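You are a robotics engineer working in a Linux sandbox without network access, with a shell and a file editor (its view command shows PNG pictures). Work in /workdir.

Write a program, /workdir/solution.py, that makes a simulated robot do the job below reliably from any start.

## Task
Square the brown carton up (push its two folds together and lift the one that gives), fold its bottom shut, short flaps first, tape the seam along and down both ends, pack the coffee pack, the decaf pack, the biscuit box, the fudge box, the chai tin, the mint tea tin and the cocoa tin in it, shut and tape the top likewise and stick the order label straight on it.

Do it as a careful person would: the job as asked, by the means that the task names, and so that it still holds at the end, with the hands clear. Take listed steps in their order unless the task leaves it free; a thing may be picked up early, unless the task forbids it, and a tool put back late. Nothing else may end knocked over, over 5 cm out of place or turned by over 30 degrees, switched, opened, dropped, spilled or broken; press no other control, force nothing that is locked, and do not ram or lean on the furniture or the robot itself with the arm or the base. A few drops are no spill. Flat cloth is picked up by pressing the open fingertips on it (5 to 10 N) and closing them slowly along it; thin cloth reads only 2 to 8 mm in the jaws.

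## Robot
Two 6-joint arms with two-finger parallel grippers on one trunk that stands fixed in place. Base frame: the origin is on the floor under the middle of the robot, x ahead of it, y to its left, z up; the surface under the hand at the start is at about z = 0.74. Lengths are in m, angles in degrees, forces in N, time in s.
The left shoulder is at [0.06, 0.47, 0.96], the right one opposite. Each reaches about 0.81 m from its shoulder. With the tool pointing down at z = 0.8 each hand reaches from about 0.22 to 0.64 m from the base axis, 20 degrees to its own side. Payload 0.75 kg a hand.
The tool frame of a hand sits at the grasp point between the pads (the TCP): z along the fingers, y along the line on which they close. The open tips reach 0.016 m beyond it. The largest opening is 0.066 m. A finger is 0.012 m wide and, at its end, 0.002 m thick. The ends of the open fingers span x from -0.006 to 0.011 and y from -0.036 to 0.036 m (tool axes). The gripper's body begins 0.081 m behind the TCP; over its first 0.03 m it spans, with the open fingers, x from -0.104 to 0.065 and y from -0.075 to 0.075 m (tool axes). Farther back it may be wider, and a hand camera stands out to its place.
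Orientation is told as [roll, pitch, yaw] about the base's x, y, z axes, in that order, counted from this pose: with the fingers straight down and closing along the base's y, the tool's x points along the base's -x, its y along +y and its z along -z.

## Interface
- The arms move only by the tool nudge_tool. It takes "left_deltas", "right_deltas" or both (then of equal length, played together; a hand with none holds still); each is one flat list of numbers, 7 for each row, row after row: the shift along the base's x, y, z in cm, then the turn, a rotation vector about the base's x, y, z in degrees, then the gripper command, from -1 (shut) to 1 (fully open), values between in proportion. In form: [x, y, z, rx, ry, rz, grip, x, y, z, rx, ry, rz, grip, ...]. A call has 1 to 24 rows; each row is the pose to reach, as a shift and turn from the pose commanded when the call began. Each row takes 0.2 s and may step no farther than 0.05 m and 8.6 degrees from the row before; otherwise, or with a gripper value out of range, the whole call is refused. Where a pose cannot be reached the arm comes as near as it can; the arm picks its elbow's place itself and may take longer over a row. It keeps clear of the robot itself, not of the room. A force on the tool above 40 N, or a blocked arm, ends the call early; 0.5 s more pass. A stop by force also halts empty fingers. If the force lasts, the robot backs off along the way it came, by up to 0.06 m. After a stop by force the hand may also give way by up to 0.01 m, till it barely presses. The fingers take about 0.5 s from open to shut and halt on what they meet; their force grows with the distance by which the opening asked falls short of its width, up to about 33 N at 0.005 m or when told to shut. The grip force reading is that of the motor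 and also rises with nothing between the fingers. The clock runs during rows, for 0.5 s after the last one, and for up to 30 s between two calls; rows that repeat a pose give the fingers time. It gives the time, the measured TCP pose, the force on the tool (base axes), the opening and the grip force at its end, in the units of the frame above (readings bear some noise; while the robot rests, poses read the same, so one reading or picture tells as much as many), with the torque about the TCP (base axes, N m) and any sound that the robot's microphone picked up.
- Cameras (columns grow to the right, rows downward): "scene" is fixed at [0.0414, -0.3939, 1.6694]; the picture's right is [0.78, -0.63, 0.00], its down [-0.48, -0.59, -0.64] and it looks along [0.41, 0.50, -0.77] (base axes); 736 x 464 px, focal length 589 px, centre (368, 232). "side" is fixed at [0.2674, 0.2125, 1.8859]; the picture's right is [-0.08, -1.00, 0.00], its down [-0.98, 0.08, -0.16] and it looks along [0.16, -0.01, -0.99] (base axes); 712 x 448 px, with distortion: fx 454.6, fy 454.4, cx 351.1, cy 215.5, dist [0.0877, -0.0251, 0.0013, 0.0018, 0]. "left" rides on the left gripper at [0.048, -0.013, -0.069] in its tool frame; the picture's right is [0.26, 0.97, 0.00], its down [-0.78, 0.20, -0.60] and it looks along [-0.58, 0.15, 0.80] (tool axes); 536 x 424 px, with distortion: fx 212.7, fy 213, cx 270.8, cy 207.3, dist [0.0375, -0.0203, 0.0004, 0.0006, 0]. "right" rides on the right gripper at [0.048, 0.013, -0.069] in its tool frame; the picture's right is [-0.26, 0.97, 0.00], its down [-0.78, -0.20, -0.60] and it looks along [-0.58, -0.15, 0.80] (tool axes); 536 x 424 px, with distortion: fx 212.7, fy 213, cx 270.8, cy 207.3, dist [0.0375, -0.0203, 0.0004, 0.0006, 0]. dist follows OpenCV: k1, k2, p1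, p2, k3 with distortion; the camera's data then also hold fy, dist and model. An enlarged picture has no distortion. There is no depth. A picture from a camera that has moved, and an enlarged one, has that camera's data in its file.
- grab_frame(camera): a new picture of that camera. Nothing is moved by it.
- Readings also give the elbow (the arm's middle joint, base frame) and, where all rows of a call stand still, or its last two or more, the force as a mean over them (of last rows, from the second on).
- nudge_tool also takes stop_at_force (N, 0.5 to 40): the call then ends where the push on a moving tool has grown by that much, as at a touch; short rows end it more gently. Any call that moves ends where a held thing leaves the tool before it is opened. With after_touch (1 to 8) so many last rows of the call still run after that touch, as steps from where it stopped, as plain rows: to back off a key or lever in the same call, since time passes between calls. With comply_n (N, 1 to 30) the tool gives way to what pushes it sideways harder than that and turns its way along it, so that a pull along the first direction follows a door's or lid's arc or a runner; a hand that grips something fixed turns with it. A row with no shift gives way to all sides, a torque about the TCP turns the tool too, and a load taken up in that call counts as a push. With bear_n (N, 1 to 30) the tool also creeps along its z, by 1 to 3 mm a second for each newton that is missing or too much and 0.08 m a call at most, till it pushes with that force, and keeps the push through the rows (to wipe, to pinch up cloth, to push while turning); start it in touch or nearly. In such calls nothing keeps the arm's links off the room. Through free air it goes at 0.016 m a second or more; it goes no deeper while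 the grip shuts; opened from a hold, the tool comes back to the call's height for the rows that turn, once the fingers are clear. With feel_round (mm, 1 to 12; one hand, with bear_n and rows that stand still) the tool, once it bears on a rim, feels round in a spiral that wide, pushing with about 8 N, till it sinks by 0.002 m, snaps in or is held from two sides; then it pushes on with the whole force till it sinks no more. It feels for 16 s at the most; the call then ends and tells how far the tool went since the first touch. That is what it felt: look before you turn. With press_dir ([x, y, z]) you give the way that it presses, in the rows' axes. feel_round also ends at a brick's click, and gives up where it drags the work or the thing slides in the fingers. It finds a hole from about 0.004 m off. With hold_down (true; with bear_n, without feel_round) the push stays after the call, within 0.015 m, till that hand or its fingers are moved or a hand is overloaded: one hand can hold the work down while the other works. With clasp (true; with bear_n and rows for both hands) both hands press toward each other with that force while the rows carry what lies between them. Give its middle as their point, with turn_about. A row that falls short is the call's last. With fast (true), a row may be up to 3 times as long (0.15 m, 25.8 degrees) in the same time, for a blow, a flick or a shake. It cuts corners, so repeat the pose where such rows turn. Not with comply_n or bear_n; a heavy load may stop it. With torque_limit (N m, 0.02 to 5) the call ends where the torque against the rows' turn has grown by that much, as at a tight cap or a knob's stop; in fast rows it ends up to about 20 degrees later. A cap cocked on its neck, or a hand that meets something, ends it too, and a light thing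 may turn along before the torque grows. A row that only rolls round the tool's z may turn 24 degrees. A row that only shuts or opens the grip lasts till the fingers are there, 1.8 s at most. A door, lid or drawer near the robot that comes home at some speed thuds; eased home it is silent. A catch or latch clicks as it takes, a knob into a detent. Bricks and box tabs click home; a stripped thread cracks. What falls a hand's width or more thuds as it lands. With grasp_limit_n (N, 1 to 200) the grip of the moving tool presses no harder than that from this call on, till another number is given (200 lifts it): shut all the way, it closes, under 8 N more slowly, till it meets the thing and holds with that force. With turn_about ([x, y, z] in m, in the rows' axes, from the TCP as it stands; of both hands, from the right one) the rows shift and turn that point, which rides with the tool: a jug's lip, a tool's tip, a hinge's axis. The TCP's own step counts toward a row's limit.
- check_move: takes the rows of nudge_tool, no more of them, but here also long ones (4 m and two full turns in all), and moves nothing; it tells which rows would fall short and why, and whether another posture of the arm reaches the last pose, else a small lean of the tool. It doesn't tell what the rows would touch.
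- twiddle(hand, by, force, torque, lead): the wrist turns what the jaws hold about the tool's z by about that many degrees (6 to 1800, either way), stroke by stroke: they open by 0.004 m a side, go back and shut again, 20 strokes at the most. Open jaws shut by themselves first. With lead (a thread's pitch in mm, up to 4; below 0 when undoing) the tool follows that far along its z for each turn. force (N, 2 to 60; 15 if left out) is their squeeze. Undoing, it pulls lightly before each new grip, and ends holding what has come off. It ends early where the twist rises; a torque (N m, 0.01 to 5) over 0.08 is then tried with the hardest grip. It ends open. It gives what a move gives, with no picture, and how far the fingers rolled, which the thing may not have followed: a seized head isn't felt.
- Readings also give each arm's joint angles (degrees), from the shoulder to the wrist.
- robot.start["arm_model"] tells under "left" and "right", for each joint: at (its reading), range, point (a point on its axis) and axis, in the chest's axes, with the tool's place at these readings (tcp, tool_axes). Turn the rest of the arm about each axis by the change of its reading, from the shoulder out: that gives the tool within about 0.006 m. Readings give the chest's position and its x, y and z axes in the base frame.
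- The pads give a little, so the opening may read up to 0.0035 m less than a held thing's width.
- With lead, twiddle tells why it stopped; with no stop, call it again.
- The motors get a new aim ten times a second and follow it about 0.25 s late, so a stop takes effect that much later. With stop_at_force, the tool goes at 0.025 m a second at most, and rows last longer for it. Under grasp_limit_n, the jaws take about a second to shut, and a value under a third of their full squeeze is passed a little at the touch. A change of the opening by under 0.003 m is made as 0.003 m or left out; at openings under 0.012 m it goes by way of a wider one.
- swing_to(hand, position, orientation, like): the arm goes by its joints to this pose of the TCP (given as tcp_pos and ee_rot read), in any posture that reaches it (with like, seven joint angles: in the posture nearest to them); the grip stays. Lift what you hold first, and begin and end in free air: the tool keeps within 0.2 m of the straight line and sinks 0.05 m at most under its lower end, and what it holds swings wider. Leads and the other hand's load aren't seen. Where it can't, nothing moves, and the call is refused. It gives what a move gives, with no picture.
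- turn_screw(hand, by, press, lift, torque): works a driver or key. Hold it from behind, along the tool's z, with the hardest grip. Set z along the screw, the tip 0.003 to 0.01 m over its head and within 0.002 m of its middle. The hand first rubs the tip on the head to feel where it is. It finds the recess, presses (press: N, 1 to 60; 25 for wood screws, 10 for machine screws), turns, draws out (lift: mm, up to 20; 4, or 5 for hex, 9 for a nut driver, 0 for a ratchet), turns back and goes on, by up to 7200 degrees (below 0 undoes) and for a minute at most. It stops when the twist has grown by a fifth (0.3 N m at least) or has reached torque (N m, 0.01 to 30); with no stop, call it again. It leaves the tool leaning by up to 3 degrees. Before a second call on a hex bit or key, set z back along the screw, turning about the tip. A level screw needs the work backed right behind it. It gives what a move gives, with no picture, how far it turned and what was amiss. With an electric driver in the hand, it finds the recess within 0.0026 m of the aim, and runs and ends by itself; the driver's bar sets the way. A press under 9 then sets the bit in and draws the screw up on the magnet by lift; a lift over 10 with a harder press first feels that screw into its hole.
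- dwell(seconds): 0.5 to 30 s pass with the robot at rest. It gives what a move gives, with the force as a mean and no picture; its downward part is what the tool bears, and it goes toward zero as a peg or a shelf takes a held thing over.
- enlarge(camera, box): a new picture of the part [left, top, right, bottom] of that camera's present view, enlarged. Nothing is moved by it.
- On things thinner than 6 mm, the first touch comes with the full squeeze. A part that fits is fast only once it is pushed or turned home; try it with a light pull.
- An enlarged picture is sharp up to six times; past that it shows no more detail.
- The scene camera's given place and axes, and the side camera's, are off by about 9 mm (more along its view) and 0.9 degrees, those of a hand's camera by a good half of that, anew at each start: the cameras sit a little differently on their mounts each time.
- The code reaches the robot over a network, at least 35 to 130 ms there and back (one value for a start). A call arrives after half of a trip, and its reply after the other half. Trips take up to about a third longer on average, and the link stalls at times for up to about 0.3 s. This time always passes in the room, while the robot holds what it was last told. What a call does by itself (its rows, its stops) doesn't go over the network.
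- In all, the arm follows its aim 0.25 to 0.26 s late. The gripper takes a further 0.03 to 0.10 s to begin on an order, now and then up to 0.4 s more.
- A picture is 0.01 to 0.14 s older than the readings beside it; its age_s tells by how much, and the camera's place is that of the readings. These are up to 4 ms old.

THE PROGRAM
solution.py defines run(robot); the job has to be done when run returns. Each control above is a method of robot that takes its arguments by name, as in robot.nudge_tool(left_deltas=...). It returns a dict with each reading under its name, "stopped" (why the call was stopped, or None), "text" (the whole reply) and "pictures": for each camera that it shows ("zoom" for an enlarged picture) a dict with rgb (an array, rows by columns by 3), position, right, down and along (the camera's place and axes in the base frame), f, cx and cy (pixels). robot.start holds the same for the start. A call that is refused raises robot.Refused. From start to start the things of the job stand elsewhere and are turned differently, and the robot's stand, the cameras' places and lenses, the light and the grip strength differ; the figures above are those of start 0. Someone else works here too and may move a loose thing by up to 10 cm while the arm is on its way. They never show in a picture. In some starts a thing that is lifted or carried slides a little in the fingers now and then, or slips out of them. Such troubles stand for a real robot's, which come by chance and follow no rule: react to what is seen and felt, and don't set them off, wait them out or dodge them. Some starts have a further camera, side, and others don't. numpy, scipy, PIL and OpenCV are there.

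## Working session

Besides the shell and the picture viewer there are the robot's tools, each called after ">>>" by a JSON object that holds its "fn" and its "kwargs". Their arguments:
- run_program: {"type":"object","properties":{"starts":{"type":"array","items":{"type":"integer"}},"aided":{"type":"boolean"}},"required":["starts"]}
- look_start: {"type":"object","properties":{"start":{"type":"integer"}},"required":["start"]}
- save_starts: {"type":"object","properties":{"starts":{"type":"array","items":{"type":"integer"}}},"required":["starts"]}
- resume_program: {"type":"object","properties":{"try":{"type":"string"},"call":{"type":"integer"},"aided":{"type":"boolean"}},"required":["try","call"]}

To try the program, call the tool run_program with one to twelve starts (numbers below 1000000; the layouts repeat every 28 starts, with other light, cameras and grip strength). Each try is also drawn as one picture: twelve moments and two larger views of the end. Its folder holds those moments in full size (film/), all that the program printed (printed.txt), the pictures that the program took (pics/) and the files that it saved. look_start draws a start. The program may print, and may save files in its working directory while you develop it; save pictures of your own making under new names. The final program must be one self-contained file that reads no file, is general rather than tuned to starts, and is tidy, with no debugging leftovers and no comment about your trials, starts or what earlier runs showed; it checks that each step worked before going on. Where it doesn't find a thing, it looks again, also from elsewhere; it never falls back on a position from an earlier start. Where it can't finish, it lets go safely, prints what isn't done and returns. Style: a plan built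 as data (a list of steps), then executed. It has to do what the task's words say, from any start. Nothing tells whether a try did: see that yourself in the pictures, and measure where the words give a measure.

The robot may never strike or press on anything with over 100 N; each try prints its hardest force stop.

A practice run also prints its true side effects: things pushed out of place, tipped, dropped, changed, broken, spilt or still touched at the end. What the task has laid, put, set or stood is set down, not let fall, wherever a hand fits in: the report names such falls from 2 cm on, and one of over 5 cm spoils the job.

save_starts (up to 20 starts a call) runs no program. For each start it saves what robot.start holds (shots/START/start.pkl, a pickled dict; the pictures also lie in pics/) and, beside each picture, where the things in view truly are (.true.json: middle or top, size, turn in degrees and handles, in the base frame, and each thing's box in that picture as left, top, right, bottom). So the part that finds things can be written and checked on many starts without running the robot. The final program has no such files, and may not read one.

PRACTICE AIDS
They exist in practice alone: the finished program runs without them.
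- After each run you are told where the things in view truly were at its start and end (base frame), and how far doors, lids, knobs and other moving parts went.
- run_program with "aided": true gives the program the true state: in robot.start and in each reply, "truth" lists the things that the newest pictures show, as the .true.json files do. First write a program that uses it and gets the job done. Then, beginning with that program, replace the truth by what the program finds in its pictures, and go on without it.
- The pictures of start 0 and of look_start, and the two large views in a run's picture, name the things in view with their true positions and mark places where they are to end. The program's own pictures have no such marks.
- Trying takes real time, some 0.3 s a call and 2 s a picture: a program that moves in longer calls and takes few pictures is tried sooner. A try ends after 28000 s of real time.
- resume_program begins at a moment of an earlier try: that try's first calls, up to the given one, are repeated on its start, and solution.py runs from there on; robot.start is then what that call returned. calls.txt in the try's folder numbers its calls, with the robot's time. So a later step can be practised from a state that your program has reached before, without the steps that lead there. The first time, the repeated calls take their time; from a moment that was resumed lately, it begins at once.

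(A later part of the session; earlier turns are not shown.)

View /workdir/v/scene6.png

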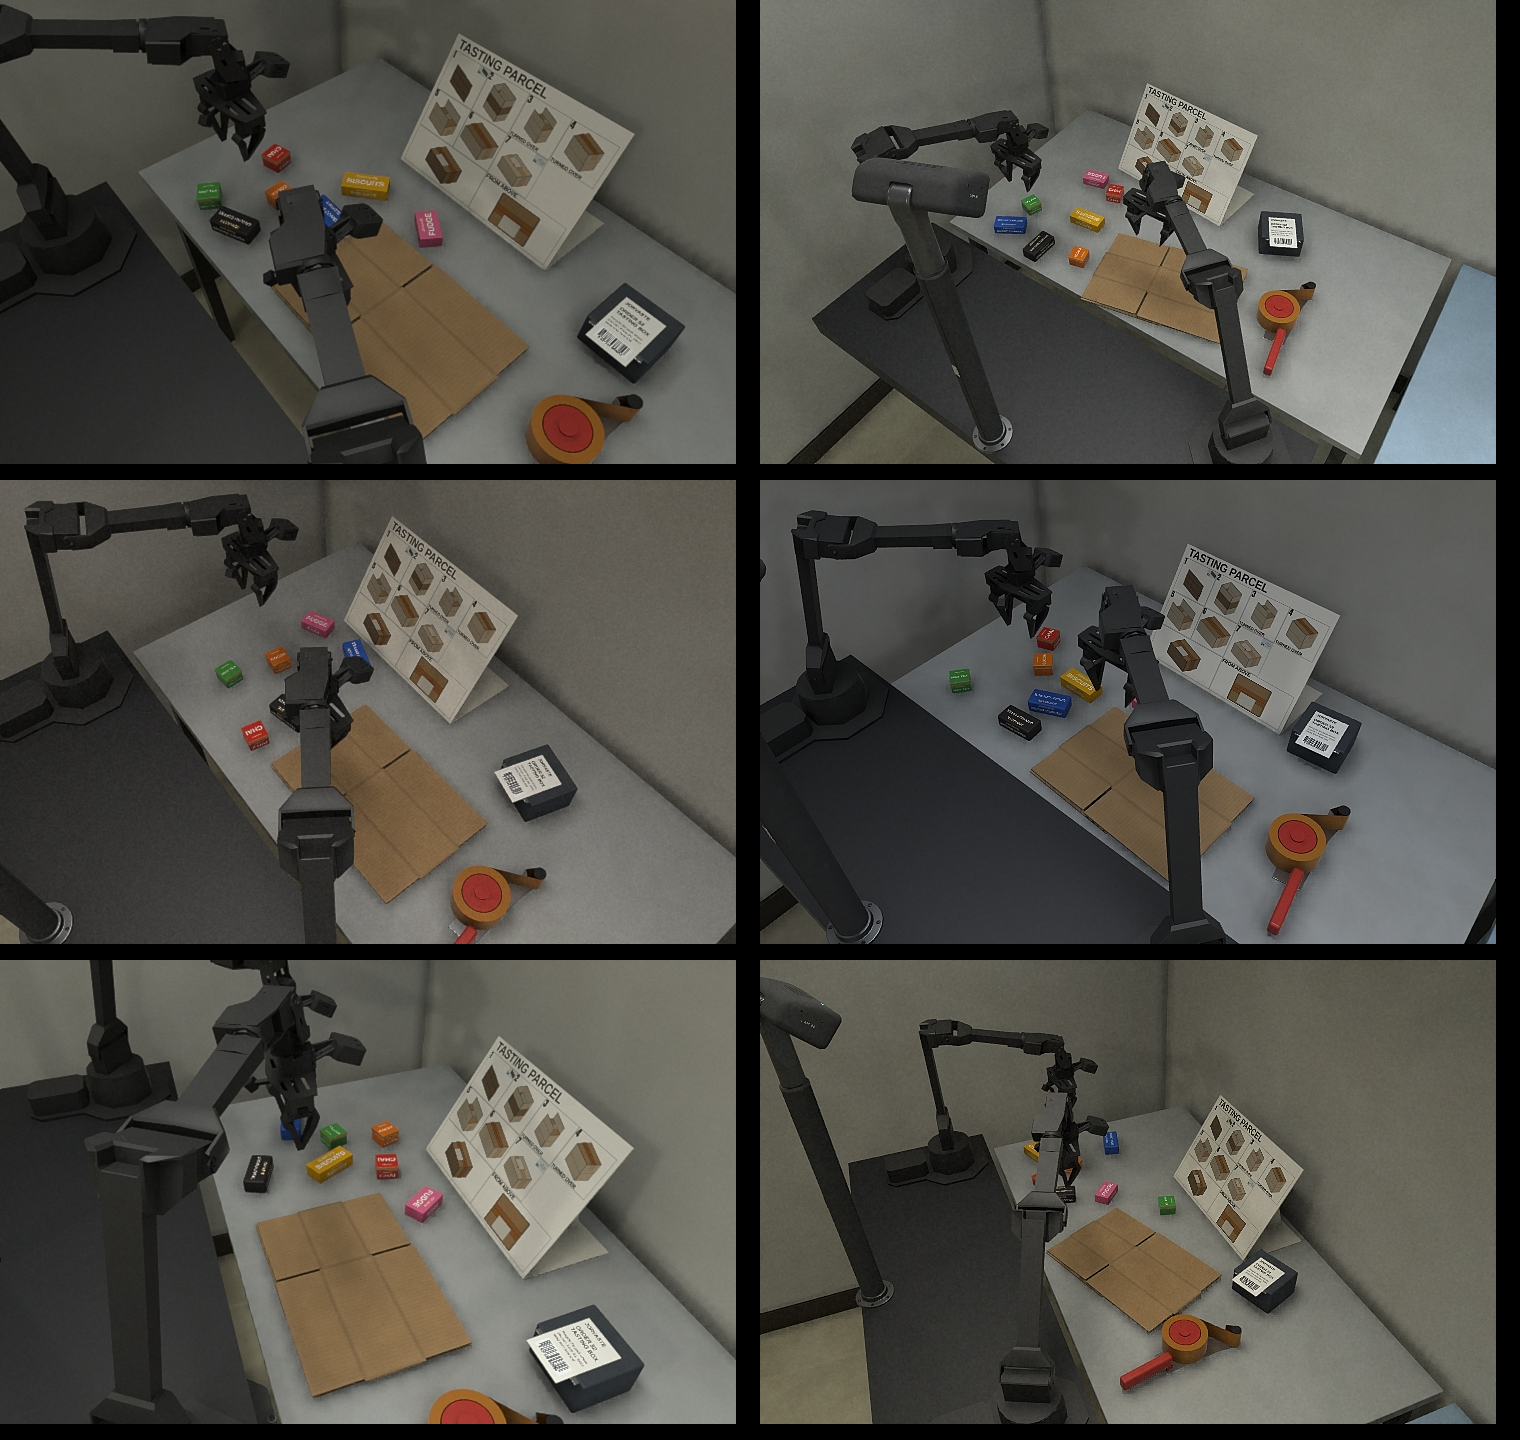

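View /workdir/v/side6.png

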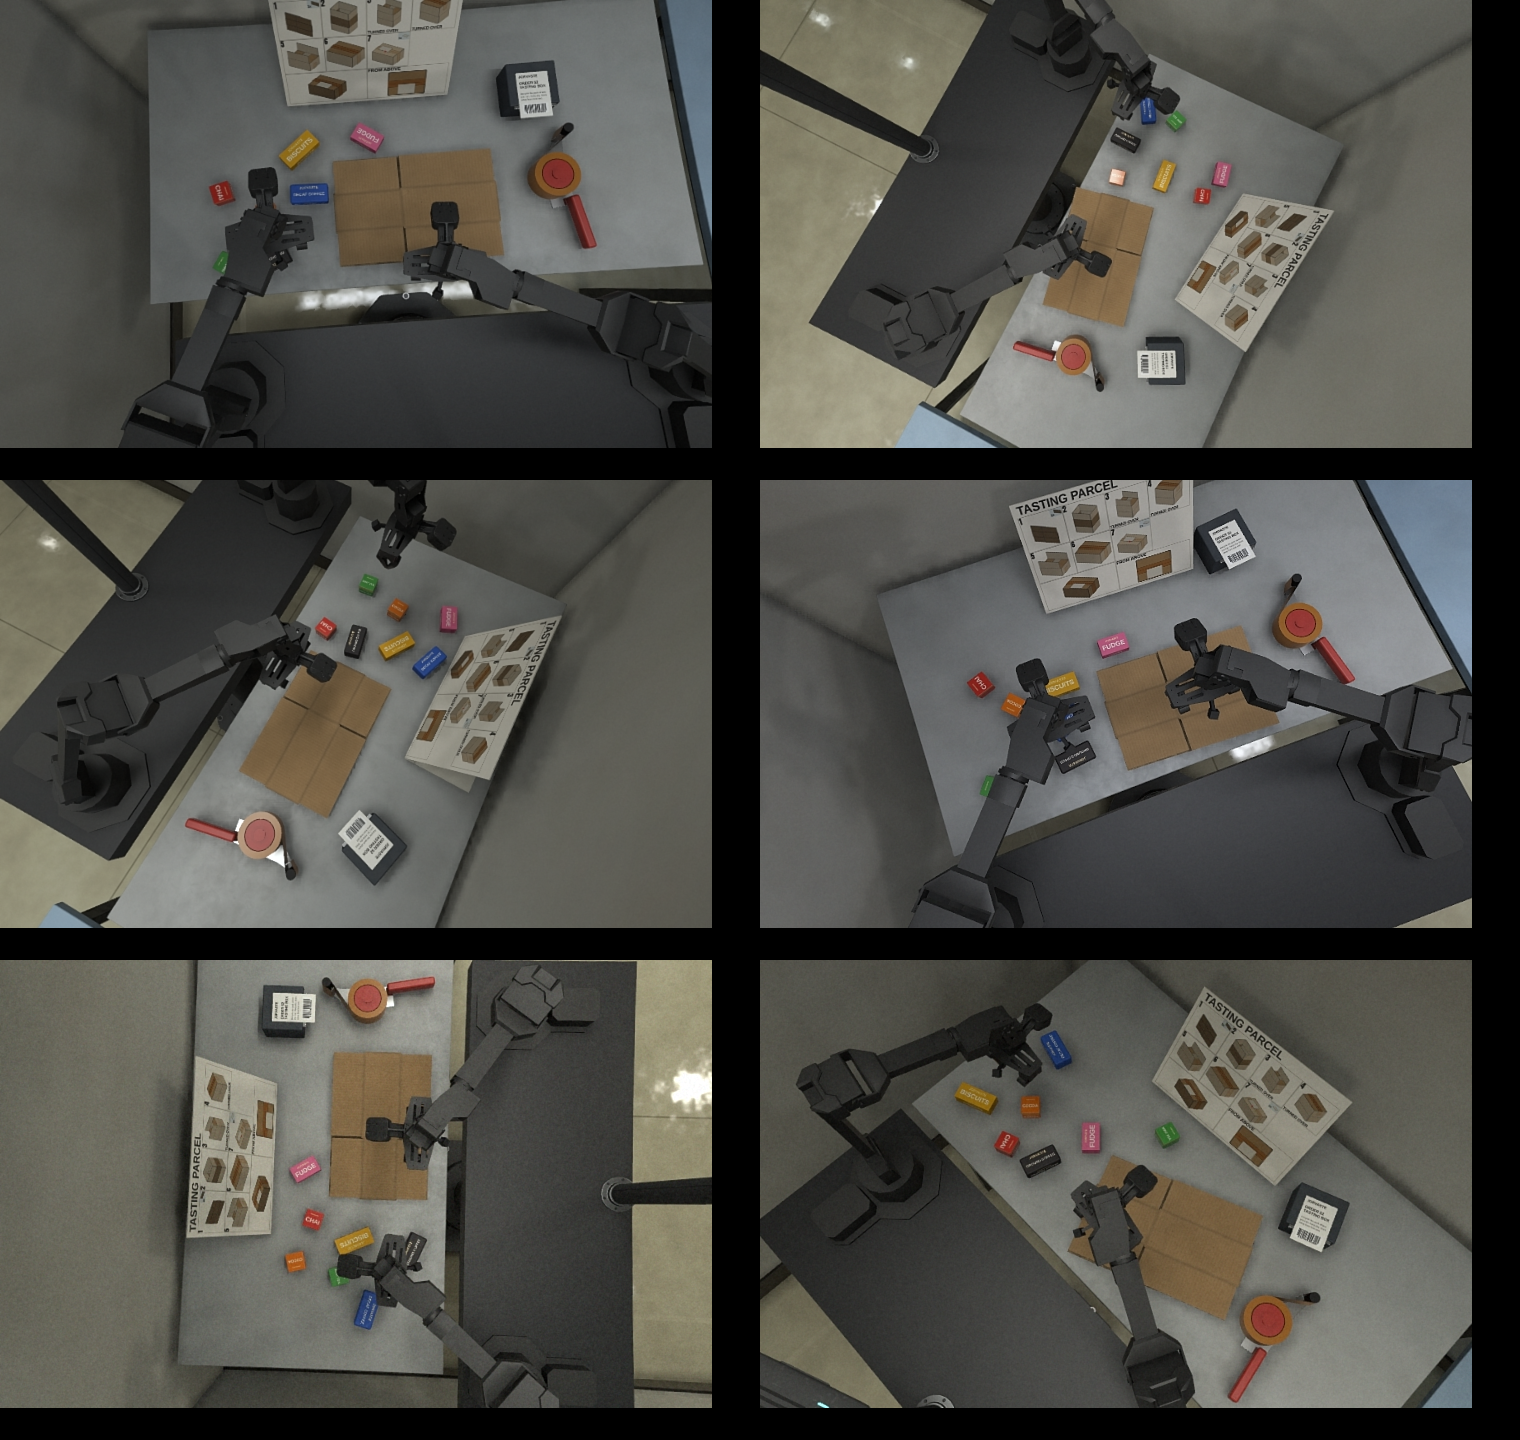

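```bash
cd /workdir; python3 -c "
import json
for i in range(14):
  d={}
  for c in ['scene','side','left','right']:
    for t in json.load(open(f'shots/{i}/pics/000_{c}.true.json'))['things']:
      t.pop('box',None); d[t['name']]=t
  print(i)
  for k,t in d.items():
    if i<1 or not ('flap' in k or 'wall' in k): print('   ',t)
" | cut -c1-260; python3 -c "import cv2,scipy,numpy,PIL;print(cv2.__version__,scipy.__version__,numpy.__version__,PIL.__version__)"
```

```text
0
    {'name': 'brown carton', 'centre': [0.45, 0.115, 0.742], 'size': [0.24, 0.101, 0.004], 'yaw': -90.0, 'tilt': 0, 'foot_top_z': [0.74, 0.743]}
    {'name': 'coffee pack', 'centre': [0.34, 0.4, 0.757], 'size': [0.095, 0.048, 0.034], 'yaw': 113.0, 'tilt': 0, 'foot_top_z': [0.74, 0.774]}
    {'name': 'brown carton inside', 'top': [0.405, 0.115, 0.828], 'size': [0.228, 0.158], 'yaw': -90.0}
    {'name': 'decaf pack', 'centre': [0.501, 0.296, 0.757], 'size': [0.095, 0.048, 0.034], 'yaw': -92.0, 'tilt': 0, 'foot_top_z': [0.74, 0.774]}
    {'name': 'biscuit box', 'centre': [0.618, 0.315, 0.755], 'size': [0.1, 0.045, 0.03], 'yaw': -50.0, 'tilt': 0, 'foot_top_z': [0.74, 0.77]}
    {'name': 'fudge box', 'centre': [0.638, 0.139, 0.754], 'size': [0.075, 0.045, 0.028], 'yaw': 56.0, 'tilt': 0, 'foot_top_z': [0.74, 0.768]}
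    {'name': 'chai tin', 'centre': [0.518, 0.513, 0.758], 'size': [0.048, 0.048, 0.036], 'yaw': -165.0, 'tilt': 0, 'foot_top_z': [0.74, 0.776]}
    {'name': 'mint tea tin', 'centre': [0.341, 0.506, 0.758], 'size': [0.048, 0.048, 0.036], 'yaw': -32.0, 'tilt': 0, 'foot_top_z': [0.74, 0.776]}
    {'name': 'cocoa tin', 'centre': [0.457, 0.405, 0.758], 'size': [0.048, 0.048, 0.036], 'yaw': -176.0, 'tilt': 0, 'foot_top_z': [0.74, 0.776]}
    {'name': 'order label', 'centre': [0.695, -0.27, 0.815], 'size': [0.076, 0.114, 0.0], 'yaw': -90.0, 'tilt': 0, 'foot_top_z': [0.814, 0.816]}
    {'name': 'brown carton back bottom flap', 'centre': [0.356, -0.055, 0.752], 'handles': [[0.321, -0.094, 0.752]], 'moves': 'turns', 'axis': [0.0, -1.0, 0.0], 'pivot': [0.399, -0.055, 0.752], 'now': 0.0, 'shut_open': [90.0, 0.0]}
    {'name': 'brown carton front bottom flap', 'centre': [0.356, 0.115, 0.742], 'handles': [[0.321, 0.154, 0.742]], 'moves': 'turns', 'axis': [0.0, 1.0, 0.0], 'pivot': [0.399, 0.115, 0.742], 'now': 0.0, 'shut_open': [90.0, 0.0]}
    {'name': 'brown carton left bottom flap', 'centre': [0.36, 0.15, 0.749], 'handles': [[0.325, 0.123, 0.75]], 'moves': 'turns', 'axis': [0.0, -1.0, 0.03], 'pivot': [0.403, 0.15, 0.749], 'now': 0.0, 'shut_open': [90.0, 0.0]}
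    {'name': 'brown carton back wall', 'centre': [0.45, -0.055, 0.752], 'moves': 'turns', 'axis': [-1.0, 0.0, 0.0], 'pivot': [0.45, -0.175, 0.75], 'now': 178.0, 'shut_open': [90.0, 0.0]}
    {'name': 'brown carton left wall', 'centre': [0.45, 0.15, 0.749], 'moves': 'turns', 'axis': [-1.0, 0.0, 0.0], 'pivot': [0.45, 0.065, 0.75], 'now': 2.0, 'shut_open': [90.0, 0.0]}
    {'name': 'brown carton right wall', 'centre': [0.45, -0.09, 0.745], 'moves': 'turns', 'axis': [-1.0, 0.0, 0.0], 'pivot': [0.45, -0.005, 0.743], 'now': 2.0, 'shut_open': [90.0, 0.0]}
1
    {'name': 'brown carton', 'centre': [0.408, 0.033, 0.742], 'size': [0.24, 0.101, 0.004], 'yaw': -78.0, 'tilt': 0, 'foot_top_z': [0.74, 0.743]}
    {'name': 'coffee pack', 'centre': [0.328, 0.335, 0.757], 'size': [0.095, 0.048, 0.034], 'yaw': 0.0, 'tilt': 0, 'foot_top_z': [0.74, 0.774]}
    {'name': 'brown carton inside', 'top': [0.365, 0.023, 0.828], 'size': [0.228, 0.158], 'yaw': -78.0}
    {'name': 'decaf pack', 'centre': [0.347, 0.465, 0.757], 'size': [0.095, 0.048, 0.034], 'yaw': 122.0, 'tilt': 0, 'foot_top_z': [0.74, 0.774]}
    {'name': 'biscuit box', 'centre': [0.499, 0.283, 0.755], 'size': [0.1, 0.045, 0.03], 'yaw': 96.0, 'tilt': 0, 'foot_top_z': [0.74, 0.77]}
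    {'name': 'fudge box', 'centre': [0.666, 0.375, 0.754], 'size': [0.075, 0.045, 0.028], 'yaw': 103.0, 'tilt': 0, 'foot_top_z': [0.74, 0.768]}
    {'name': 'chai tin', 'centre': [0.64, 0.279, 0.758], 'size': [0.048, 0.048, 0.036], 'yaw': -71.0, 'tilt': 0, 'foot_top_z': [0.74, 0.776]}
    {'name': 'mint tea tin', 'centre': [0.449, 0.468, 0.758], 'size': [0.048, 0.048, 0.036], 'yaw': 162.0, 'tilt': 0, 'foot_top_z': [0.74, 0.776]}
    {'name': 'cocoa tin', 'centre': [0.361, 0.208, 0.758], 'size': [0.048, 0.048, 0.036], 'yaw': -166.0, 'tilt': 0, 'foot_top_z': [0.74, 0.776]}
    {'name': 'order label', 'centre': [0.73, -0.256, 0.815], 'size': [0.076, 0.114, 0.0], 'yaw': -62.0, 'tilt': 0, 'foot_top_z': [0.814, 0.816]}
2
    {'name': 'brown carton', 'centre': [0.438, -0.018, 0.742], 'size': [0.24, 0.101, 0.004], 'yaw': -89.0, 'tilt': 0, 'foot_top_z': [0.74, 0.743]}
    {'name': 'coffee pack', 'centre': [0.412, 0.181, 0.757], 'size': [0.095, 0.048, 0.034], 'yaw': 102.0, 'tilt': 0, 'foot_top_z': [0.74, 0.774]}
    {'name': 'brown carton inside', 'top': [0.394, -0.018, 0.828], 'size': [0.228, 0.158], 'yaw': -89.0}
    {'name': 'decaf pack', 'centre': [0.637, 0.222, 0.757], 'size': [0.095, 0.048, 0.034], 'yaw': 70.0, 'tilt': 0, 'foot_top_z': [0.74, 0.774]}
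    {'name': 'biscuit box', 'centre': [0.528, 0.225, 0.755], 'size': [0.1, 0.045, 0.03], 'yaw': -124.0, 'tilt': 0, 'foot_top_z': [0.74, 0.77]}
    {'name': 'fudge box', 'centre': [0.63, 0.378, 0.754], 'size': [0.075, 0.045, 0.028], 'yaw': -68.0, 'tilt': 0, 'foot_top_z': [0.74, 0.768]}
    {'name': 'chai tin', 'centre': [0.314, 0.175, 0.758], 'size': [0.048, 0.048, 0.036], 'yaw': 170.0, 'tilt': 0, 'foot_top_z': [0.74, 0.776]}
    {'name': 'mint tea tin', 'centre': [0.36, 0.369, 0.758], 'size': [0.048, 0.048, 0.036], 'yaw': 5.0, 'tilt': 0, 'foot_top_z': [0.74, 0.776]}
    {'name': 'cocoa tin', 'centre': [0.479, 0.333, 0.758], 'size': [0.048, 0.048, 0.036], 'yaw': -6.0, 'tilt': 0, 'foot_top_z': [0.74, 0.776]}
    {'name': 'order label', 'centre': [0.686, -0.296, 0.815], 'size': [0.076, 0.114, 0.0], 'yaw': -106.0, 'tilt': 0, 'foot_top_z': [0.814, 0.816]}
3
    {'name': 'brown carton', 'centre': [0.382, -0.042, 0.742], 'size': [0.24, 0.101, 0.004], 'yaw': -93.0, 'tilt': 0, 'foot_top_z': [0.74, 0.743]}
    {'name': 'coffee pack', 'centre': [0.33, 0.193, 0.757], 'size': [0.095, 0.048, 0.034], 'yaw': 96.0, 'tilt': 0, 'foot_top_z': [0.74, 0.774]}
    {'name': 'brown carton inside', 'top': [0.338, -0.04, 0.828], 'size': [0.228, 0.158], 'yaw': -93.0}
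    {'name': 'decaf pack', 'centre': [0.42, 0.185, 0.757], 'size': [0.095, 0.048, 0.034], 'yaw': 114.0, 'tilt': 0, 'foot_top_z': [0.74, 0.774]}
    {'name': 'biscuit box', 'centre': [0.516, 0.173, 0.755], 'size': [0.1, 0.045, 0.03], 'yaw': -90.0, 'tilt': 0, 'foot_top_z': [0.74, 0.77]}
    {'name': 'fudge box', 'centre': [0.572, 0.002, 0.754], 'size': [0.075, 0.045, 0.028], 'yaw': -92.0, 'tilt': 0, 'foot_top_z': [0.74, 0.768]}
    {'name': 'chai tin', 'centre': [0.589, 0.359, 0.758], 'size': [0.048, 0.048, 0.036], 'yaw': 19.0, 'tilt': 0, 'foot_top_z': [0.74, 0.776]}
    {'name': 'mint tea tin', 'centre': [0.331, 0.407, 0.758], 'size': [0.048, 0.048, 0.036], 'yaw': -38.0, 'tilt': 0, 'foot_top_z': [0.74, 0.776]}
    {'name': 'cocoa tin', 'centre': [0.508, 0.296, 0.758], 'size': [0.048, 0.048, 0.036], 'yaw': 43.0, 'tilt': 0, 'foot_top_z': [0.74, 0.776]}
    {'name': 'order label', 'centre': [0.7, -0.373, 0.815], 'size': [0.076, 0.114, 0.0], 'yaw': -84.0, 'tilt': 0, 'foot_top_z': [0.814, 0.816]}
4
    {'name': 'brown carton', 'centre': [0.4, -0.085, 0.742], 'size': [0.24, 0.101, 0.004], 'yaw': -90.0, 'tilt': 0, 'foot_top_z': [0.74, 0.743]}
    {'name': 'coffee pack', 'centre': [0.304, 0.172, 0.757], 'size': [0.095, 0.048, 0.034], 'yaw': -114.0, 'tilt': 0, 'foot_top_z': [0.74, 0.774]}
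    {'name': 'brown carton inside', 'top': [0.355, -0.085, 0.828], 'size': [0.228, 0.158], 'yaw': -90.0}
    {'name': 'decaf pack', 'centre': [0.42, 0.333, 0.757], 'size': [0.095, 0.048, 0.034], 'yaw': 74.0, 'tilt': 0, 'foot_top_z': [0.74, 0.774]}
    {'name': 'biscuit box', 'centre': [0.461, 0.151, 0.755], 'size': [0.1, 0.045, 0.03], 'yaw': 24.0, 'tilt': 0, 'foot_top_z': [0.74, 0.77]}
    {'name': 'fudge box', 'centre': [0.603, -0.041, 0.754], 'size': [0.075, 0.045, 0.028], 'yaw': -148.0, 'tilt': 0, 'foot_top_z': [0.74, 0.768]}
    {'name': 'chai tin', 'centre': [0.575, 0.096, 0.758], 'size': [0.048, 0.048, 0.036], 'yaw': 164.0, 'tilt': 0, 'foot_top_z': [0.74, 0.776]}
    {'name': 'mint tea tin', 'centre': [0.5, 0.245, 0.758], 'size': [0.048, 0.048, 0.036], 'yaw': 106.0, 'tilt': 0, 'foot_top_z': [0.74, 0.776]}
    {'name': 'cocoa tin', 'centre': [0.618, 0.211, 0.758], 'size': [0.048, 0.048, 0.036], 'yaw': 14.0, 'tilt': 0, 'foot_top_z': [0.74, 0.776]}
    {'name': 'order label', 'centre': [0.645, -0.47, 0.815], 'size': [0.076, 0.114, 0.0], 'yaw': -90.0, 'tilt': 0, 'foot_top_z': [0.814, 0.816]}
5
    {'name': 'brown carton', 'centre': [0.404, 0.02, 0.742], 'size': [0.24, 0.101, 0.004], 'yaw': -68.0, 'tilt': 0, 'foot_top_z': [0.74, 0.743]}
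    {'name': 'coffee pack', 'centre': [0.341, 0.291, 0.757], 'size': [0.095, 0.048, 0.034], 'yaw': -17.0, 'tilt': 0, 'foot_top_z': [0.74, 0.774]}
    {'name': 'brown carton inside', 'top': [0.363, 0.004, 0.828], 'size': [0.228, 0.158], 'yaw': -68.0}
    {'name': 'decaf pack', 'centre': [0.584, 0.496, 0.757], 'size': [0.095, 0.048, 0.034], 'yaw': 74.0, 'tilt': 0, 'foot_top_z': [0.74, 0.774]}
    {'name': 'biscuit box', 'centre': [0.338, 0.536, 0.755], 'size': [0.1, 0.045, 0.03], 'yaw': -69.0, 'tilt': 0, 'foot_top_z': [0.74, 0.77]}
    {'name': 'fudge box', 'centre': [0.477, 0.248, 0.754], 'size': [0.075, 0.045, 0.028], 'yaw': 46.0, 'tilt': 0, 'foot_top_z': [0.74, 0.768]}
    {'name': 'chai tin', 'centre': [0.311, 0.382, 0.758], 'size': [0.048, 0.048, 0.036], 'yaw': -159.0, 'tilt': 0, 'foot_top_z': [0.74, 0.776]}
    {'name': 'mint tea tin', 'centre': [0.62, 0.116, 0.758], 'size': [0.048, 0.048, 0.036], 'yaw': -107.0, 'tilt': 0, 'foot_top_z': [0.74, 0.776]}
    {'name': 'cocoa tin', 'centre': [0.423, 0.417, 0.758], 'size': [0.048, 0.048, 0.036], 'yaw': -43.0, 'tilt': 0, 'foot_top_z': [0.74, 0.776]}
    {'name': 'order label', 'centre': [0.686, -0.288, 0.815], 'size': [0.076, 0.114, 0.0], 'yaw': -70.0, 'tilt': 0, 'foot_top_z': [0.814, 0.816]}
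6
    {'name': 'brown carton', 'centre': [0.5, -0.035, 0.742], 'size': [0.24, 0.101, 0.004], 'yaw': -90.0, 'tilt': 0, 'foot_top_z': [0.74, 0.743]}
    {'name': 'coffee pack', 'centre': [0.401, 0.21, 0.757], 'size': [0.095, 0.048, 0.034], 'yaw': 21.0, 'tilt': 0, 'foot_top_z': [0.74, 0.774]}
    {'name': 'brown carton inside', 'top': [0.455, -0.035, 0.828], 'size': [0.228, 0.158], 'yaw': -90.0}
    {'name': 'decaf pack', 'centre': [0.561, 0.382, 0.757], 'size': [0.095, 0.048, 0.034], 'yaw': -132.0, 'tilt': 0, 'foot_top_z': [0.74, 0.774]}
    {'name': 'biscuit box', 'centre': [0.56, 0.18, 0.755], 'size': [0.1, 0.045, 0.03], 'yaw': -88.0, 'tilt': 0, 'foot_top_z': [0.74, 0.77]}
    {'name': 'fudge box', 'centre': [0.663, 0.158, 0.754], 'size': [0.075, 0.045, 0.028], 'yaw': 84.0, 'tilt': 0, 'foot_top_z': [0.74, 0.768]}
    {'name': 'chai tin', 'centre': [0.681, 0.352, 0.758], 'size': [0.048, 0.048, 0.036], 'yaw': -111.0, 'tilt': 0, 'foot_top_z': [0.74, 0.776]}
    {'name': 'mint tea tin', 'centre': [0.443, 0.369, 0.758], 'size': [0.048, 0.048, 0.036], 'yaw': 122.0, 'tilt': 0, 'foot_top_z': [0.74, 0.776]}
    {'name': 'cocoa tin', 'centre': [0.357, 0.319, 0.758], 'size': [0.048, 0.048, 0.036], 'yaw': 59.0, 'tilt': 0, 'foot_top_z': [0.74, 0.776]}
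    {'name': 'order label', 'centre': [0.745, -0.42, 0.815], 'size': [0.076, 0.114, 0.0], 'yaw': -90.0, 'tilt': 0, 'foot_top_z': [0.814, 0.816]}
7
    {'name': 'brown carton', 'centre': [0.432, 0.075, 0.742], 'size': [0.24, 0.101, 0.004], 'yaw': -86.0, 'tilt': 0, 'foot_top_z': [0.74, 0.743]}
    {'name': 'coffee pack', 'centre': [0.333, 0.344, 0.757], 'size': [0.095, 0.048, 0.034], 'yaw': 131.0, 'tilt': 0, 'foot_top_z': [0.74, 0.774]}
    {'name': 'brown carton inside', 'top': [0.388, 0.071, 0.828], 'size': [0.228, 0.158], 'yaw': -86.0}
    {'name': 'decaf pack', 'centre': [0.618, 0.335, 0.757], 'size': [0.095, 0.048, 0.034], 'yaw': 42.0, 'tilt': 0, 'foot_top_z': [0.74, 0.774]}
    {'name': 'biscuit box', 'centre': [0.638, 0.468, 0.755], 'size': [0.1, 0.045, 0.03], 'yaw': -9.0, 'tilt': 0, 'foot_top_z': [0.74, 0.77]}
    {'name': 'fudge box', 'centre': [0.505, 0.384, 0.754], 'size': [0.075, 0.045, 0.028], 'yaw': 35.0, 'tilt': 0, 'foot_top_z': [0.74, 0.768]}
    {'name': 'chai tin', 'centre': [0.315, 0.531, 0.758], 'size': [0.048, 0.048, 0.036], 'yaw': 121.0, 'tilt': 0, 'foot_top_z': [0.74, 0.776]}
    {'name': 'mint tea tin', 'centre': [0.459, 0.472, 0.758], 'size': [0.048, 0.048, 0.036], 'yaw': 82.0, 'tilt': 0, 'foot_top_z': [0.74, 0.776]}
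    {'name': 'cocoa tin', 'centre': [0.638, 0.169, 0.758], 'size': [0.048, 0.048, 0.036], 'yaw': -173.0, 'tilt': 0, 'foot_top_z': [0.74, 0.776]}
    {'name': 'order label', 'centre': [0.725, -0.273, 0.815], 'size': [0.076, 0.114, 0.0], 'yaw': -116.0, 'tilt': 0, 'foot_top_z': [0.814, 0.816]}
8
    {'name': 'brown carton', 'centre': [0.364, 0.062, 0.742], 'size': [0.24, 0.101, 0.004], 'yaw': -87.0, 'tilt': 0, 'foot_top_z': [0.74, 0.743]}
    {'name': 'coffee pack', 'centre': [0.424, 0.532, 0.757], 'size': [0.095, 0.048, 0.034], 'yaw': 76.0, 'tilt': 0, 'foot_top_z': [0.74, 0.774]}
    {'name': 'brown carton inside', 'top': [0.319, 0.059, 0.828], 'size': [0.228, 0.158], 'yaw': -87.0}
    {'name': 'decaf pack', 'centre': [0.366, 0.347, 0.757], 'size': [0.095, 0.048, 0.034], 'yaw': -56.0, 'tilt': 0, 'foot_top_z': [0.74, 0.774]}
    {'name': 'biscuit box', 'centre': [0.618, 0.391, 0.755], 'size': [0.1, 0.045, 0.03], 'yaw': 51.0, 'tilt': 0, 'foot_top_z': [0.74, 0.77]}
    {'name': 'fudge box', 'centre': [0.477, 0.355, 0.754], 'size': [0.075, 0.045, 0.028], 'yaw': 113.0, 'tilt': 0, 'foot_top_z': [0.74, 0.768]}
    {'name': 'chai tin', 'centre': [0.338, 0.448, 0.758], 'size': [0.048, 0.048, 0.036], 'yaw': 178.0, 'tilt': 0, 'foot_top_z': [0.74, 0.776]}
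    {'name': 'mint tea tin', 'centre': [0.64, 0.121, 0.758], 'size': [0.048, 0.048, 0.036], 'yaw': 126.0, 'tilt': 0, 'foot_top_z': [0.74, 0.776]}
    {'name': 'cocoa tin', 'centre': [0.471, 0.25, 0.758], 'size': [0.048, 0.048, 0.036], 'yaw': 167.0, 'tilt': 0, 'foot_top_z': [0.74, 0.776]}
    {'name': 'order label', 'centre': [0.641, -0.274, 0.815], 'size': [0.076, 0.114, 0.0], 'yaw': -75.0, 'tilt': 0, 'foot_top_z': [0.814, 0.816]}
9
    {'name': 'brown carton', 'centre': [0.413, 0.019, 0.742], 'size': [0.24, 0.101, 0.004], 'yaw': -91.0, 'tilt': 0, 'foot_top_z': [0.74, 0.743]}
    {'name': 'coffee pack', 'centre': [0.328, 0.225, 0.757], 'size': [0.095, 0.048, 0.034], 'yaw': -6.0, 'tilt': 0, 'foot_top_z': [0.74, 0.774]}
    {'name': 'brown carton inside', 'top': [0.369, 0.019, 0.828], 'size': [0.228, 0.158], 'yaw': -91.0}
    {'name': 'decaf pack', 'centre': [0.419, 0.219, 0.757], 'size': [0.095, 0.048, 0.034], 'yaw': -88.0, 'tilt': 0, 'foot_top_z': [0.74, 0.774]}
    {'name': 'biscuit box', 'centre': [0.539, 0.229, 0.755], 'size': [0.1, 0.045, 0.03], 'yaw': 94.0, 'tilt': 0, 'foot_top_z': [0.74, 0.77]}
    {'name': 'fudge box', 'centre': [0.476, 0.345, 0.754], 'size': [0.075, 0.045, 0.028], 'yaw': 92.0, 'tilt': 0, 'foot_top_z': [0.74, 0.768]}
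    {'name': 'chai tin', 'centre': [0.347, 0.406, 0.758], 'size': [0.048, 0.048, 0.036], 'yaw': -111.0, 'tilt': 0, 'foot_top_z': [0.74, 0.776]}
    {'name': 'mint tea tin', 'centre': [0.659, 0.369, 0.758], 'size': [0.048, 0.048, 0.036], 'yaw': -123.0, 'tilt': 0, 'foot_top_z': [0.74, 0.776]}
    {'name': 'cocoa tin', 'centre': [0.562, 0.368, 0.758], 'size': [0.048, 0.048, 0.036], 'yaw': -120.0, 'tilt': 0, 'foot_top_z': [0.74, 0.776]}
    {'name': 'order label', 'centre': [0.73, -0.354, 0.815], 'size': [0.076, 0.114, 0.0], 'yaw': -76.0, 'tilt': 0, 'foot_top_z': [0.814, 0.816]}
10
    {'name': 'brown carton', 'centre': [0.45, 0.115, 0.742], 'size': [0.24, 0.101, 0.004], 'yaw': -90.0, 'tilt': 0, 'foot_top_z': [0.74, 0.743]}
    {'name': 'coffee pack', 'centre': [0.318, 0.311, 0.757], 'size': [0.095, 0.048, 0.034], 'yaw': 126.0, 'tilt': 0, 'foot_top_z': [0.74, 0.774]}
    {'name': 'brown carton inside', 'top': [0.405, 0.115, 0.828], 'size': [0.228, 0.158], 'yaw': -90.0}
    {'name': 'decaf pack', 'centre': [0.425, 0.33, 0.757], 'size': [0.095, 0.048, 0.034], 'yaw': -92.0, 'tilt': 0, 'foot_top_z': [0.74, 0.774]}
    {'name': 'biscuit box', 'centre': [0.677, 0.221, 0.755], 'size': [0.1, 0.045, 0.03], 'yaw': -89.0, 'tilt': 0, 'foot_top_z': [0.74, 0.77]}
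    {'name': 'fudge box', 'centre': [0.663, 0.393, 0.754], 'size': [0.075, 0.045, 0.028], 'yaw': -169.0, 'tilt': 0, 'foot_top_z': [0.74, 0.768]}
    {'name': 'chai tin', 'centre': [0.341, 0.417, 0.758], 'size': [0.048, 0.048, 0.036], 'yaw': -91.0, 'tilt': 0, 'foot_top_z': [0.74, 0.776]}
    {'name': 'mint tea tin', 'centre': [0.512, 0.537, 0.758], 'size': [0.048, 0.048, 0.036], 'yaw': -115.0, 'tilt': 0, 'foot_top_z': [0.74, 0.776]}
    {'name': 'cocoa tin', 'centre': [0.43, 0.463, 0.758], 'size': [0.048, 0.048, 0.036], 'yaw': -116.0, 'tilt': 0, 'foot_top_z': [0.74, 0.776]}
    {'name': 'order label', 'centre': [0.695, -0.27, 0.815], 'size': [0.076, 0.114, 0.0], 'yaw': -90.0, 'tilt': 0, 'foot_top_z': [0.814, 0.816]}
11
    {'name': 'brown carton', 'centre': [0.45, -0.085, 0.742], 'size': [0.24, 0.101, 0.004], 'yaw': -90.0, 'tilt': 0, 'foot_top_z': [0.74, 0.743]}
    {'name': 'coffee pack', 'centre': [0.471, 0.331, 0.757], 'size': [0.095, 0.048, 0.034], 'yaw': -152.0, 'tilt': 0, 'foot_top_z': [0.74, 0.774]}
    {'name': 'brown carton inside', 'top': [0.405, -0.085, 0.828], 'size': [0.228, 0.158], 'yaw': -90.0}
    {'name': 'decaf pack', 'centre': [0.344, 0.332, 0.757], 'size': [0.095, 0.048, 0.034], 'yaw': 161.0, 'tilt': 0, 'foot_top_z': [0.74, 0.774]}
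    {'name': 'biscuit box', 'centre': [0.667, -0.175, 0.755], 'size': [0.1, 0.045, 0.03], 'yaw': 141.0, 'tilt': 0, 'foot_top_z': [0.74, 0.77]}
    {'name': 'fudge box', 'centre': [0.679, 0.134, 0.754], 'size': [0.075, 0.045, 0.028], 'yaw': -100.0, 'tilt': 0, 'foot_top_z': [0.74, 0.768]}
    {'name': 'chai tin', 'centre': [0.315, 0.248, 0.758], 'size': [0.048, 0.048, 0.036], 'yaw': -9.0, 'tilt': 0, 'foot_top_z': [0.74, 0.776]}
    {'name': 'mint tea tin', 'centre': [0.387, 0.203, 0.758], 'size': [0.048, 0.048, 0.036], 'yaw': -152.0, 'tilt': 0, 'foot_top_z': [0.74, 0.776]}
    {'name': 'cocoa tin', 'centre': [0.542, 0.08, 0.758], 'size': [0.048, 0.048, 0.036], 'yaw': -92.0, 'tilt': 0, 'foot_top_z': [0.74, 0.776]}
    {'name': 'order label', 'centre': [0.695, -0.47, 0.815], 'size': [0.076, 0.114, 0.0], 'yaw': -90.0, 'tilt': 0, 'foot_top_z': [0.814, 0.816]}
12
    {'name': 'brown carton', 'centre': [0.404, -0.045, 0.742], 'size': [0.24, 0.101, 0.004], 'yaw': -87.0, 'tilt': 0, 'foot_top_z': [0.74, 0.743]}
    {'name': 'coffee pack', 'centre': [0.385, 0.144, 0.757], 'size': [0.095, 0.048, 0.034], 'yaw': -180.0, 'tilt': 0, 'foot_top_z': [0.74, 0.774]}
    {'name': 'brown carton inside', 'top': [0.359, -0.047, 0.828], 'size': [0.228, 0.158], 'yaw': -87.0}
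    {'name': 'decaf pack', 'centre': [0.41, 0.262, 0.757], 'size': [0.095, 0.048, 0.034], 'yaw': -63.0, 'tilt': 0, 'foot_top_z': [0.74, 0.774]}
    {'name': 'biscuit box', 'centre': [0.572, 0.379, 0.755], 'size': [0.1, 0.045, 0.03], 'yaw': 175.0, 'tilt': 0, 'foot_top_z': [0.74, 0.77]}
    {'name': 'fudge box', 'centre': [0.581, 0.043, 0.754], 'size': [0.075, 0.045, 0.028], 'yaw': 75.0, 'tilt': 0, 'foot_top_z': [0.74, 0.768]}
    {'name': 'chai tin', 'centre': [0.292, 0.344, 0.758], 'size': [0.048, 0.048, 0.036], 'yaw': -31.0, 'tilt': 0, 'foot_top_z': [0.74, 0.776]}
    {'name': 'mint tea tin', 'centre': [0.555, 0.261, 0.758], 'size': [0.048, 0.048, 0.036], 'yaw': -97.0, 'tilt': 0, 'foot_top_z': [0.74, 0.776]}
    {'name': 'cocoa tin', 'centre': [0.501, 0.178, 0.758], 'size': [0.048, 0.048, 0.036], 'yaw': 166.0, 'tilt': 0, 'foot_top_z': [0.74, 0.776]}
    {'name': 'order label', 'centre': [0.758, -0.345, 0.815], 'size': [0.076, 0.114, 0.0], 'yaw': -107.0, 'tilt': 0, 'foot_top_z': [0.814, 0.816]}
13
    {'name': 'brown carton', 'centre': [0.45, 0.015, 0.742], 'size': [0.24, 0.101, 0.004], 'yaw': -90.0, 'tilt': 0, 'foot_top_z': [0.74, 0.743]}
    {'name': 'coffee pack', 'centre': [0.34, 0.23, 0.757], 'size': [0.095, 0.048, 0.034], 'yaw': -87.0, 'tilt': 0, 'foot_top_z': [0.74, 0.774]}
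    {'name': 'brown carton inside', 'top': [0.405, 0.015, 0.828], 'size': [0.228, 0.158], 'yaw': -90.0}
    {'name': 'decaf pack', 'centre': [0.425, 0.23, 0.757], 'size': [0.095, 0.048, 0.034], 'yaw': -92.0, 'tilt': 0, 'foot_top_z': [0.74, 0.774]}
    {'name': 'biscuit box', 'centre': [0.51, 0.23, 0.755], 'size': [0.1, 0.045, 0.03], 'yaw': -88.0, 'tilt': 0, 'foot_top_z': [0.74, 0.77]}
    {'name': 'fudge box', 'centre': [0.61, 0.256, 0.754], 'size': [0.075, 0.045, 0.028], 'yaw': 71.0, 'tilt': 0, 'foot_top_z': [0.74, 0.768]}
    {'name': 'chai tin', 'centre': [0.452, 0.414, 0.758], 'size': [0.048, 0.048, 0.036], 'yaw': 124.0, 'tilt': 0, 'foot_top_z': [0.74, 0.776]}
    {'name': 'mint tea tin', 'centre': [0.642, 0.112, 0.758], 'size': [0.048, 0.048, 0.036], 'yaw': -34.0, 'tilt': 0, 'foot_top_z': [0.74, 0.776]}
    {'name': 'cocoa tin', 'centre': [0.323, 0.325, 0.758], 'size': [0.048, 0.048, 0.036], 'yaw': -7.0, 'tilt': 0, 'foot_top_z': [0.74, 0.776]}
    {'name': 'order label', 'centre': [0.695, -0.37, 0.815], 'size': [0.076, 0.114, 0.0], 'yaw': -90.0, 'tilt': 0, 'foot_top_z': [0.814, 0.816]}
4.12.0 1.16.1 2.3.5 12.3.0
```

```bash
cd /workdir; cat > solution.py <<'EOF'
import numpy as np
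from PIL import Image
def run(robot):
    print([m for m in dir(robot) if not m.startswith('__')])
    print(robot.start.get('truth'))
    for n,c,b in [('poster','scene',[395,25,645,275]),('poster1','scene',[420,50,540,170]),('poster2','scene',[500,90,630,200]),('poster3','scene',[410,110,580,260]),('label','scene',[560,270,700,400]),('gun','scene',[510,370,660,464]),('gun2','side',[500,110,620,260]),('label2','side',[480,50,580,130])]:
        r=robot.enlarge(camera=c,box=b)
        print(r['text'], r.keys())
        p=r['pictures']['zoom']
        print({k:(v.shape if k=='rgb' else v) for k,v in p.items()})
        Image.fromarray(p['rgb']).save(f'z_{n}.png')
EOF
```

```text
(no output)
```

>>> {"fn": "run_program", "kwargs": {"starts": [0], "aided": true}}

```text
start 0: the program ran to its end; ended at 2 s after 8 calls; force stops 0; side effects: none; picture: runs/003_start0/film.png
truly, at the start (base frame, m): brown carton middle [0.45, 0.115, 0.742], turned -90.0 degrees; coffee pack middle [0.34, 0.4, 0.757], turned 113.0 degrees; brown carton inside top [0.405, 0.115, 0.828], turned -90.0 degrees; decaf pack middle [0.501, 0.296, 0.757], turned -92.0 degrees; biscuit box middle [0.618, 0.315, 0.755], turned -50.0 degrees; fudge box middle [0.638, 0.139, 0.754], turned 56.0 degrees; chai tin middle [0.518, 0.513, 0.758], turned -165.0 degrees; mint tea tin middle [0.341, 0.506, 0.758], turned -32.0 degrees; cocoa tin middle [0.457, 0.405, 0.758], turned -176.0 degrees; order label middle [0.695, -0.27, 0.815], turned -90.0 degrees; brown carton back bottom flap middle [0.356, -0.055, 0.752], turned to 0.0 degrees (shut 90.0, open 0.0); brown carton front bottom flap middle [0.356, 0.115, 0.742], turned to 0.0 degrees (shut 90.0, open 0.0);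 brown carton left bottom flap middle [0.36, 0.15, 0.749], turned to 0.0 degrees (shut 90.0, open 0.0); brown carton back wall middle [0.45, -0.055, 0.752], turned to 178.0 degrees (shut 90.0, open 0.0); brown carton left wall middle [0.45, 0.15, 0.749], turned to 2.0 degrees (shut 90.0, open 0.0); brown carton right wall middle [0.45, -0.09, 0.745], turned to 2.0 degrees (shut 90.0, open 0.0)
truly, at the end (base frame, m): brown carton middle [0.45, 0.115, 0.742], turned -90.0 degrees; coffee pack middle [0.34, 0.4, 0.757], turned 113.0 degrees; brown carton inside top [0.405, 0.115, 0.828], turned -90.0 degrees; decaf pack middle [0.501, 0.296, 0.757], turned -92.0 degrees; biscuit box middle [0.618, 0.315, 0.755], turned -50.0 degrees; fudge box middle [0.638, 0.139, 0.754], turned 56.0 degrees; chai tin middle [0.518, 0.513, 0.758], turned -165.0 degrees; mint tea tin middle [0.341, 0.506, 0.758], turned -32.0 degrees; cocoa tin middle [0.457, 0.405, 0.758], turned -176.0 degrees; order label middle [0.695, -0.27, 0.815], turned -90.0 degrees; brown carton back bottom flap middle [0.356, -0.055, 0.752], turned to 0.0 degrees (shut 90.0, open 0.0); brown carton front bottom flap middle [0.356, 0.115, 0.742], turned to 0.0 degrees (shut 90.0, open 0.0); brown carton left bottom flap middle [0.36, 0.15, 0.749], turned to 0.0 degrees (shut 90.0, open 0.0); brown carton back wall middle [0.45, -0.055, 0.752], turned to 178.0 degrees (shut 90.0, open 0.0); brown carton left wall middle [0.45, 0.15, 0.749], turned to 2.0 degrees (shut 90.0, open 0.0); brown carton right wall middle [0.45, -0.09, 0.745], turned to 2.0 degrees (shut 90.0, open 0.0)
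truly, parts that move: brown carton back bottom flap turns from 90 (shut) to 0 (open) degrees: 0 at the start, 0 to 0 on the way, 0 at the end; brown carton front bottom flap turns from 90 (shut) to 0 (open) degrees: 0 at the start, 0 to 0 on the way, 0 at the end; brown carton left bottom flap turns from 90 (shut) to 0 (open) degrees: 0 at the start, 0 to 0 on the way, 0 at the end; brown carton back wall turns from 90 (shut) to 0 (open) degrees: 178 at the start, 178 to 178 on the way, 178 at the end; brown carton left wall turns from 90 (shut) to 0 (open) degrees: 2 at the start, 2 to 2 on the way, 2 at the end; brown carton right wall turns from 90 (shut) to 0 (open) degrees: 2 at the start, 2 to 2 on the way, 2 at the end
65.1, 'cy': 703.7, 'age_s': 0.035, 'rgb': (464, 736, 3)}
4.22 times; it has an f, cx and cy of its own dict_keys(['stopped', 'text', '4.22 times; it has an f, cx and cy of its own', 'truth', 'pictures'])
{'position': array([ 0.0414, -0.3939,  1.6694]), 'right': array([ 0.7763, -0.6303,  0.    ]), 'down': array([-0.4827, -0.5946, -0.643 ]), 'along': array([ 0.4053,  0.4992, -0.7659]), 'f': 2485.5, 'cx': -463.0, 'cy': 599.0, 'age_s': 0.042, 'rgb': (464, 736, 3)}
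3.09 times; it has an f, cx and cy of its own dict_keys(['stopped', 'text', '3.09 times; it has an f, cx and cy of its own', 'truth', 'pictures'])
{'position': array([ 0.0414, -0.3939,  1.6694]), 'right': array([ 0.7763, -0.6303,  0.    ]), 'down': array([-0.4827, -0.5946, -0.643 ]), 'along': array([ 0.4053,  0.4992, -0.7659]), 'f': 1822.7, 'cx': -24.9, 'cy': 377.4, 'age_s': 0.048, 'rgb': (464, 736, 3)}
3.57 times; it has an f, cx and cy of its own dict_keys(['stopped', 'text', '3.57 times; it has an f, cx and cy of its own', 'truth', 'pictures'])
{'position': array([ 0.0414, -0.3939,  1.6694]), 'right': array([ 0.7763, -0.6303,  0.    ]), 'down': array([-0.4827, -0.5946, -0.643 ]), 'along': array([ 0.4053,  0.4992, -0.7659]), 'f': 2103.1, 'cx': -567.1, 'cy': -135.6, 'age_s': 0.025, 'rgb': (464, 736, 3)}
4.91 times; it has an f, cx and cy of its own dict_keys(['stopped', 'text', '4.91 times; it has an f, cx and cy of its own', 'truth', 'pictures'])
{'position': array([ 0.0414, -0.3939,  1.6694]), 'right': array([ 0.7763, -0.6303,  0.    ]), 'down': array([-0.4827, -0.5946, -0.643 ]), 'along': array([ 0.4053,  0.4992, -0.7659]), 'f': 2891.2, 'cx': -696.7, 'cy': -674.3, 'age_s': 0.022, 'rgb': (464, 736, 3)}
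3.03 times; it has an f, cx and cy of its own dict_keys(['stopped', 'text', '3.03 times; it has an f, cx and cy of its own', 'truth', 'pictures'])
{'position': array([0.2674, 0.2125, 1.8859]), 'right': array([-0.0771, -0.997 ,  0.    ]), 'down': array([-0.9846,  0.0761, -0.1572]), 'along': array([ 0.1568, -0.0121, -0.9876]), 'f': 1377.4, 'cx': -262.0, 'cy': 315.7, 'age_s': 0.043, 'rgb': (449, 712, 3)}
5.67 times; it has an f, cx and cy of its own dict_keys(['stopped', 'text', '5.67 times; it has an f, cx and cy of its own', 'truth', 'pictures'])
{'position': array([0.2674, 0.2125, 1.8859]), 'right': array([-0.0771, -0.997 ,  0.    ]), 'down': array([-0.9846,  0.0761, -0.1572]), 'along': array([ 0.1568, -0.0121, -0.9876]), 'f': 2576.8, 'cx': -635.9, 'cy': 923.5, 'age_s': 0.019, 'rgb': (449, 712, 3)}
```

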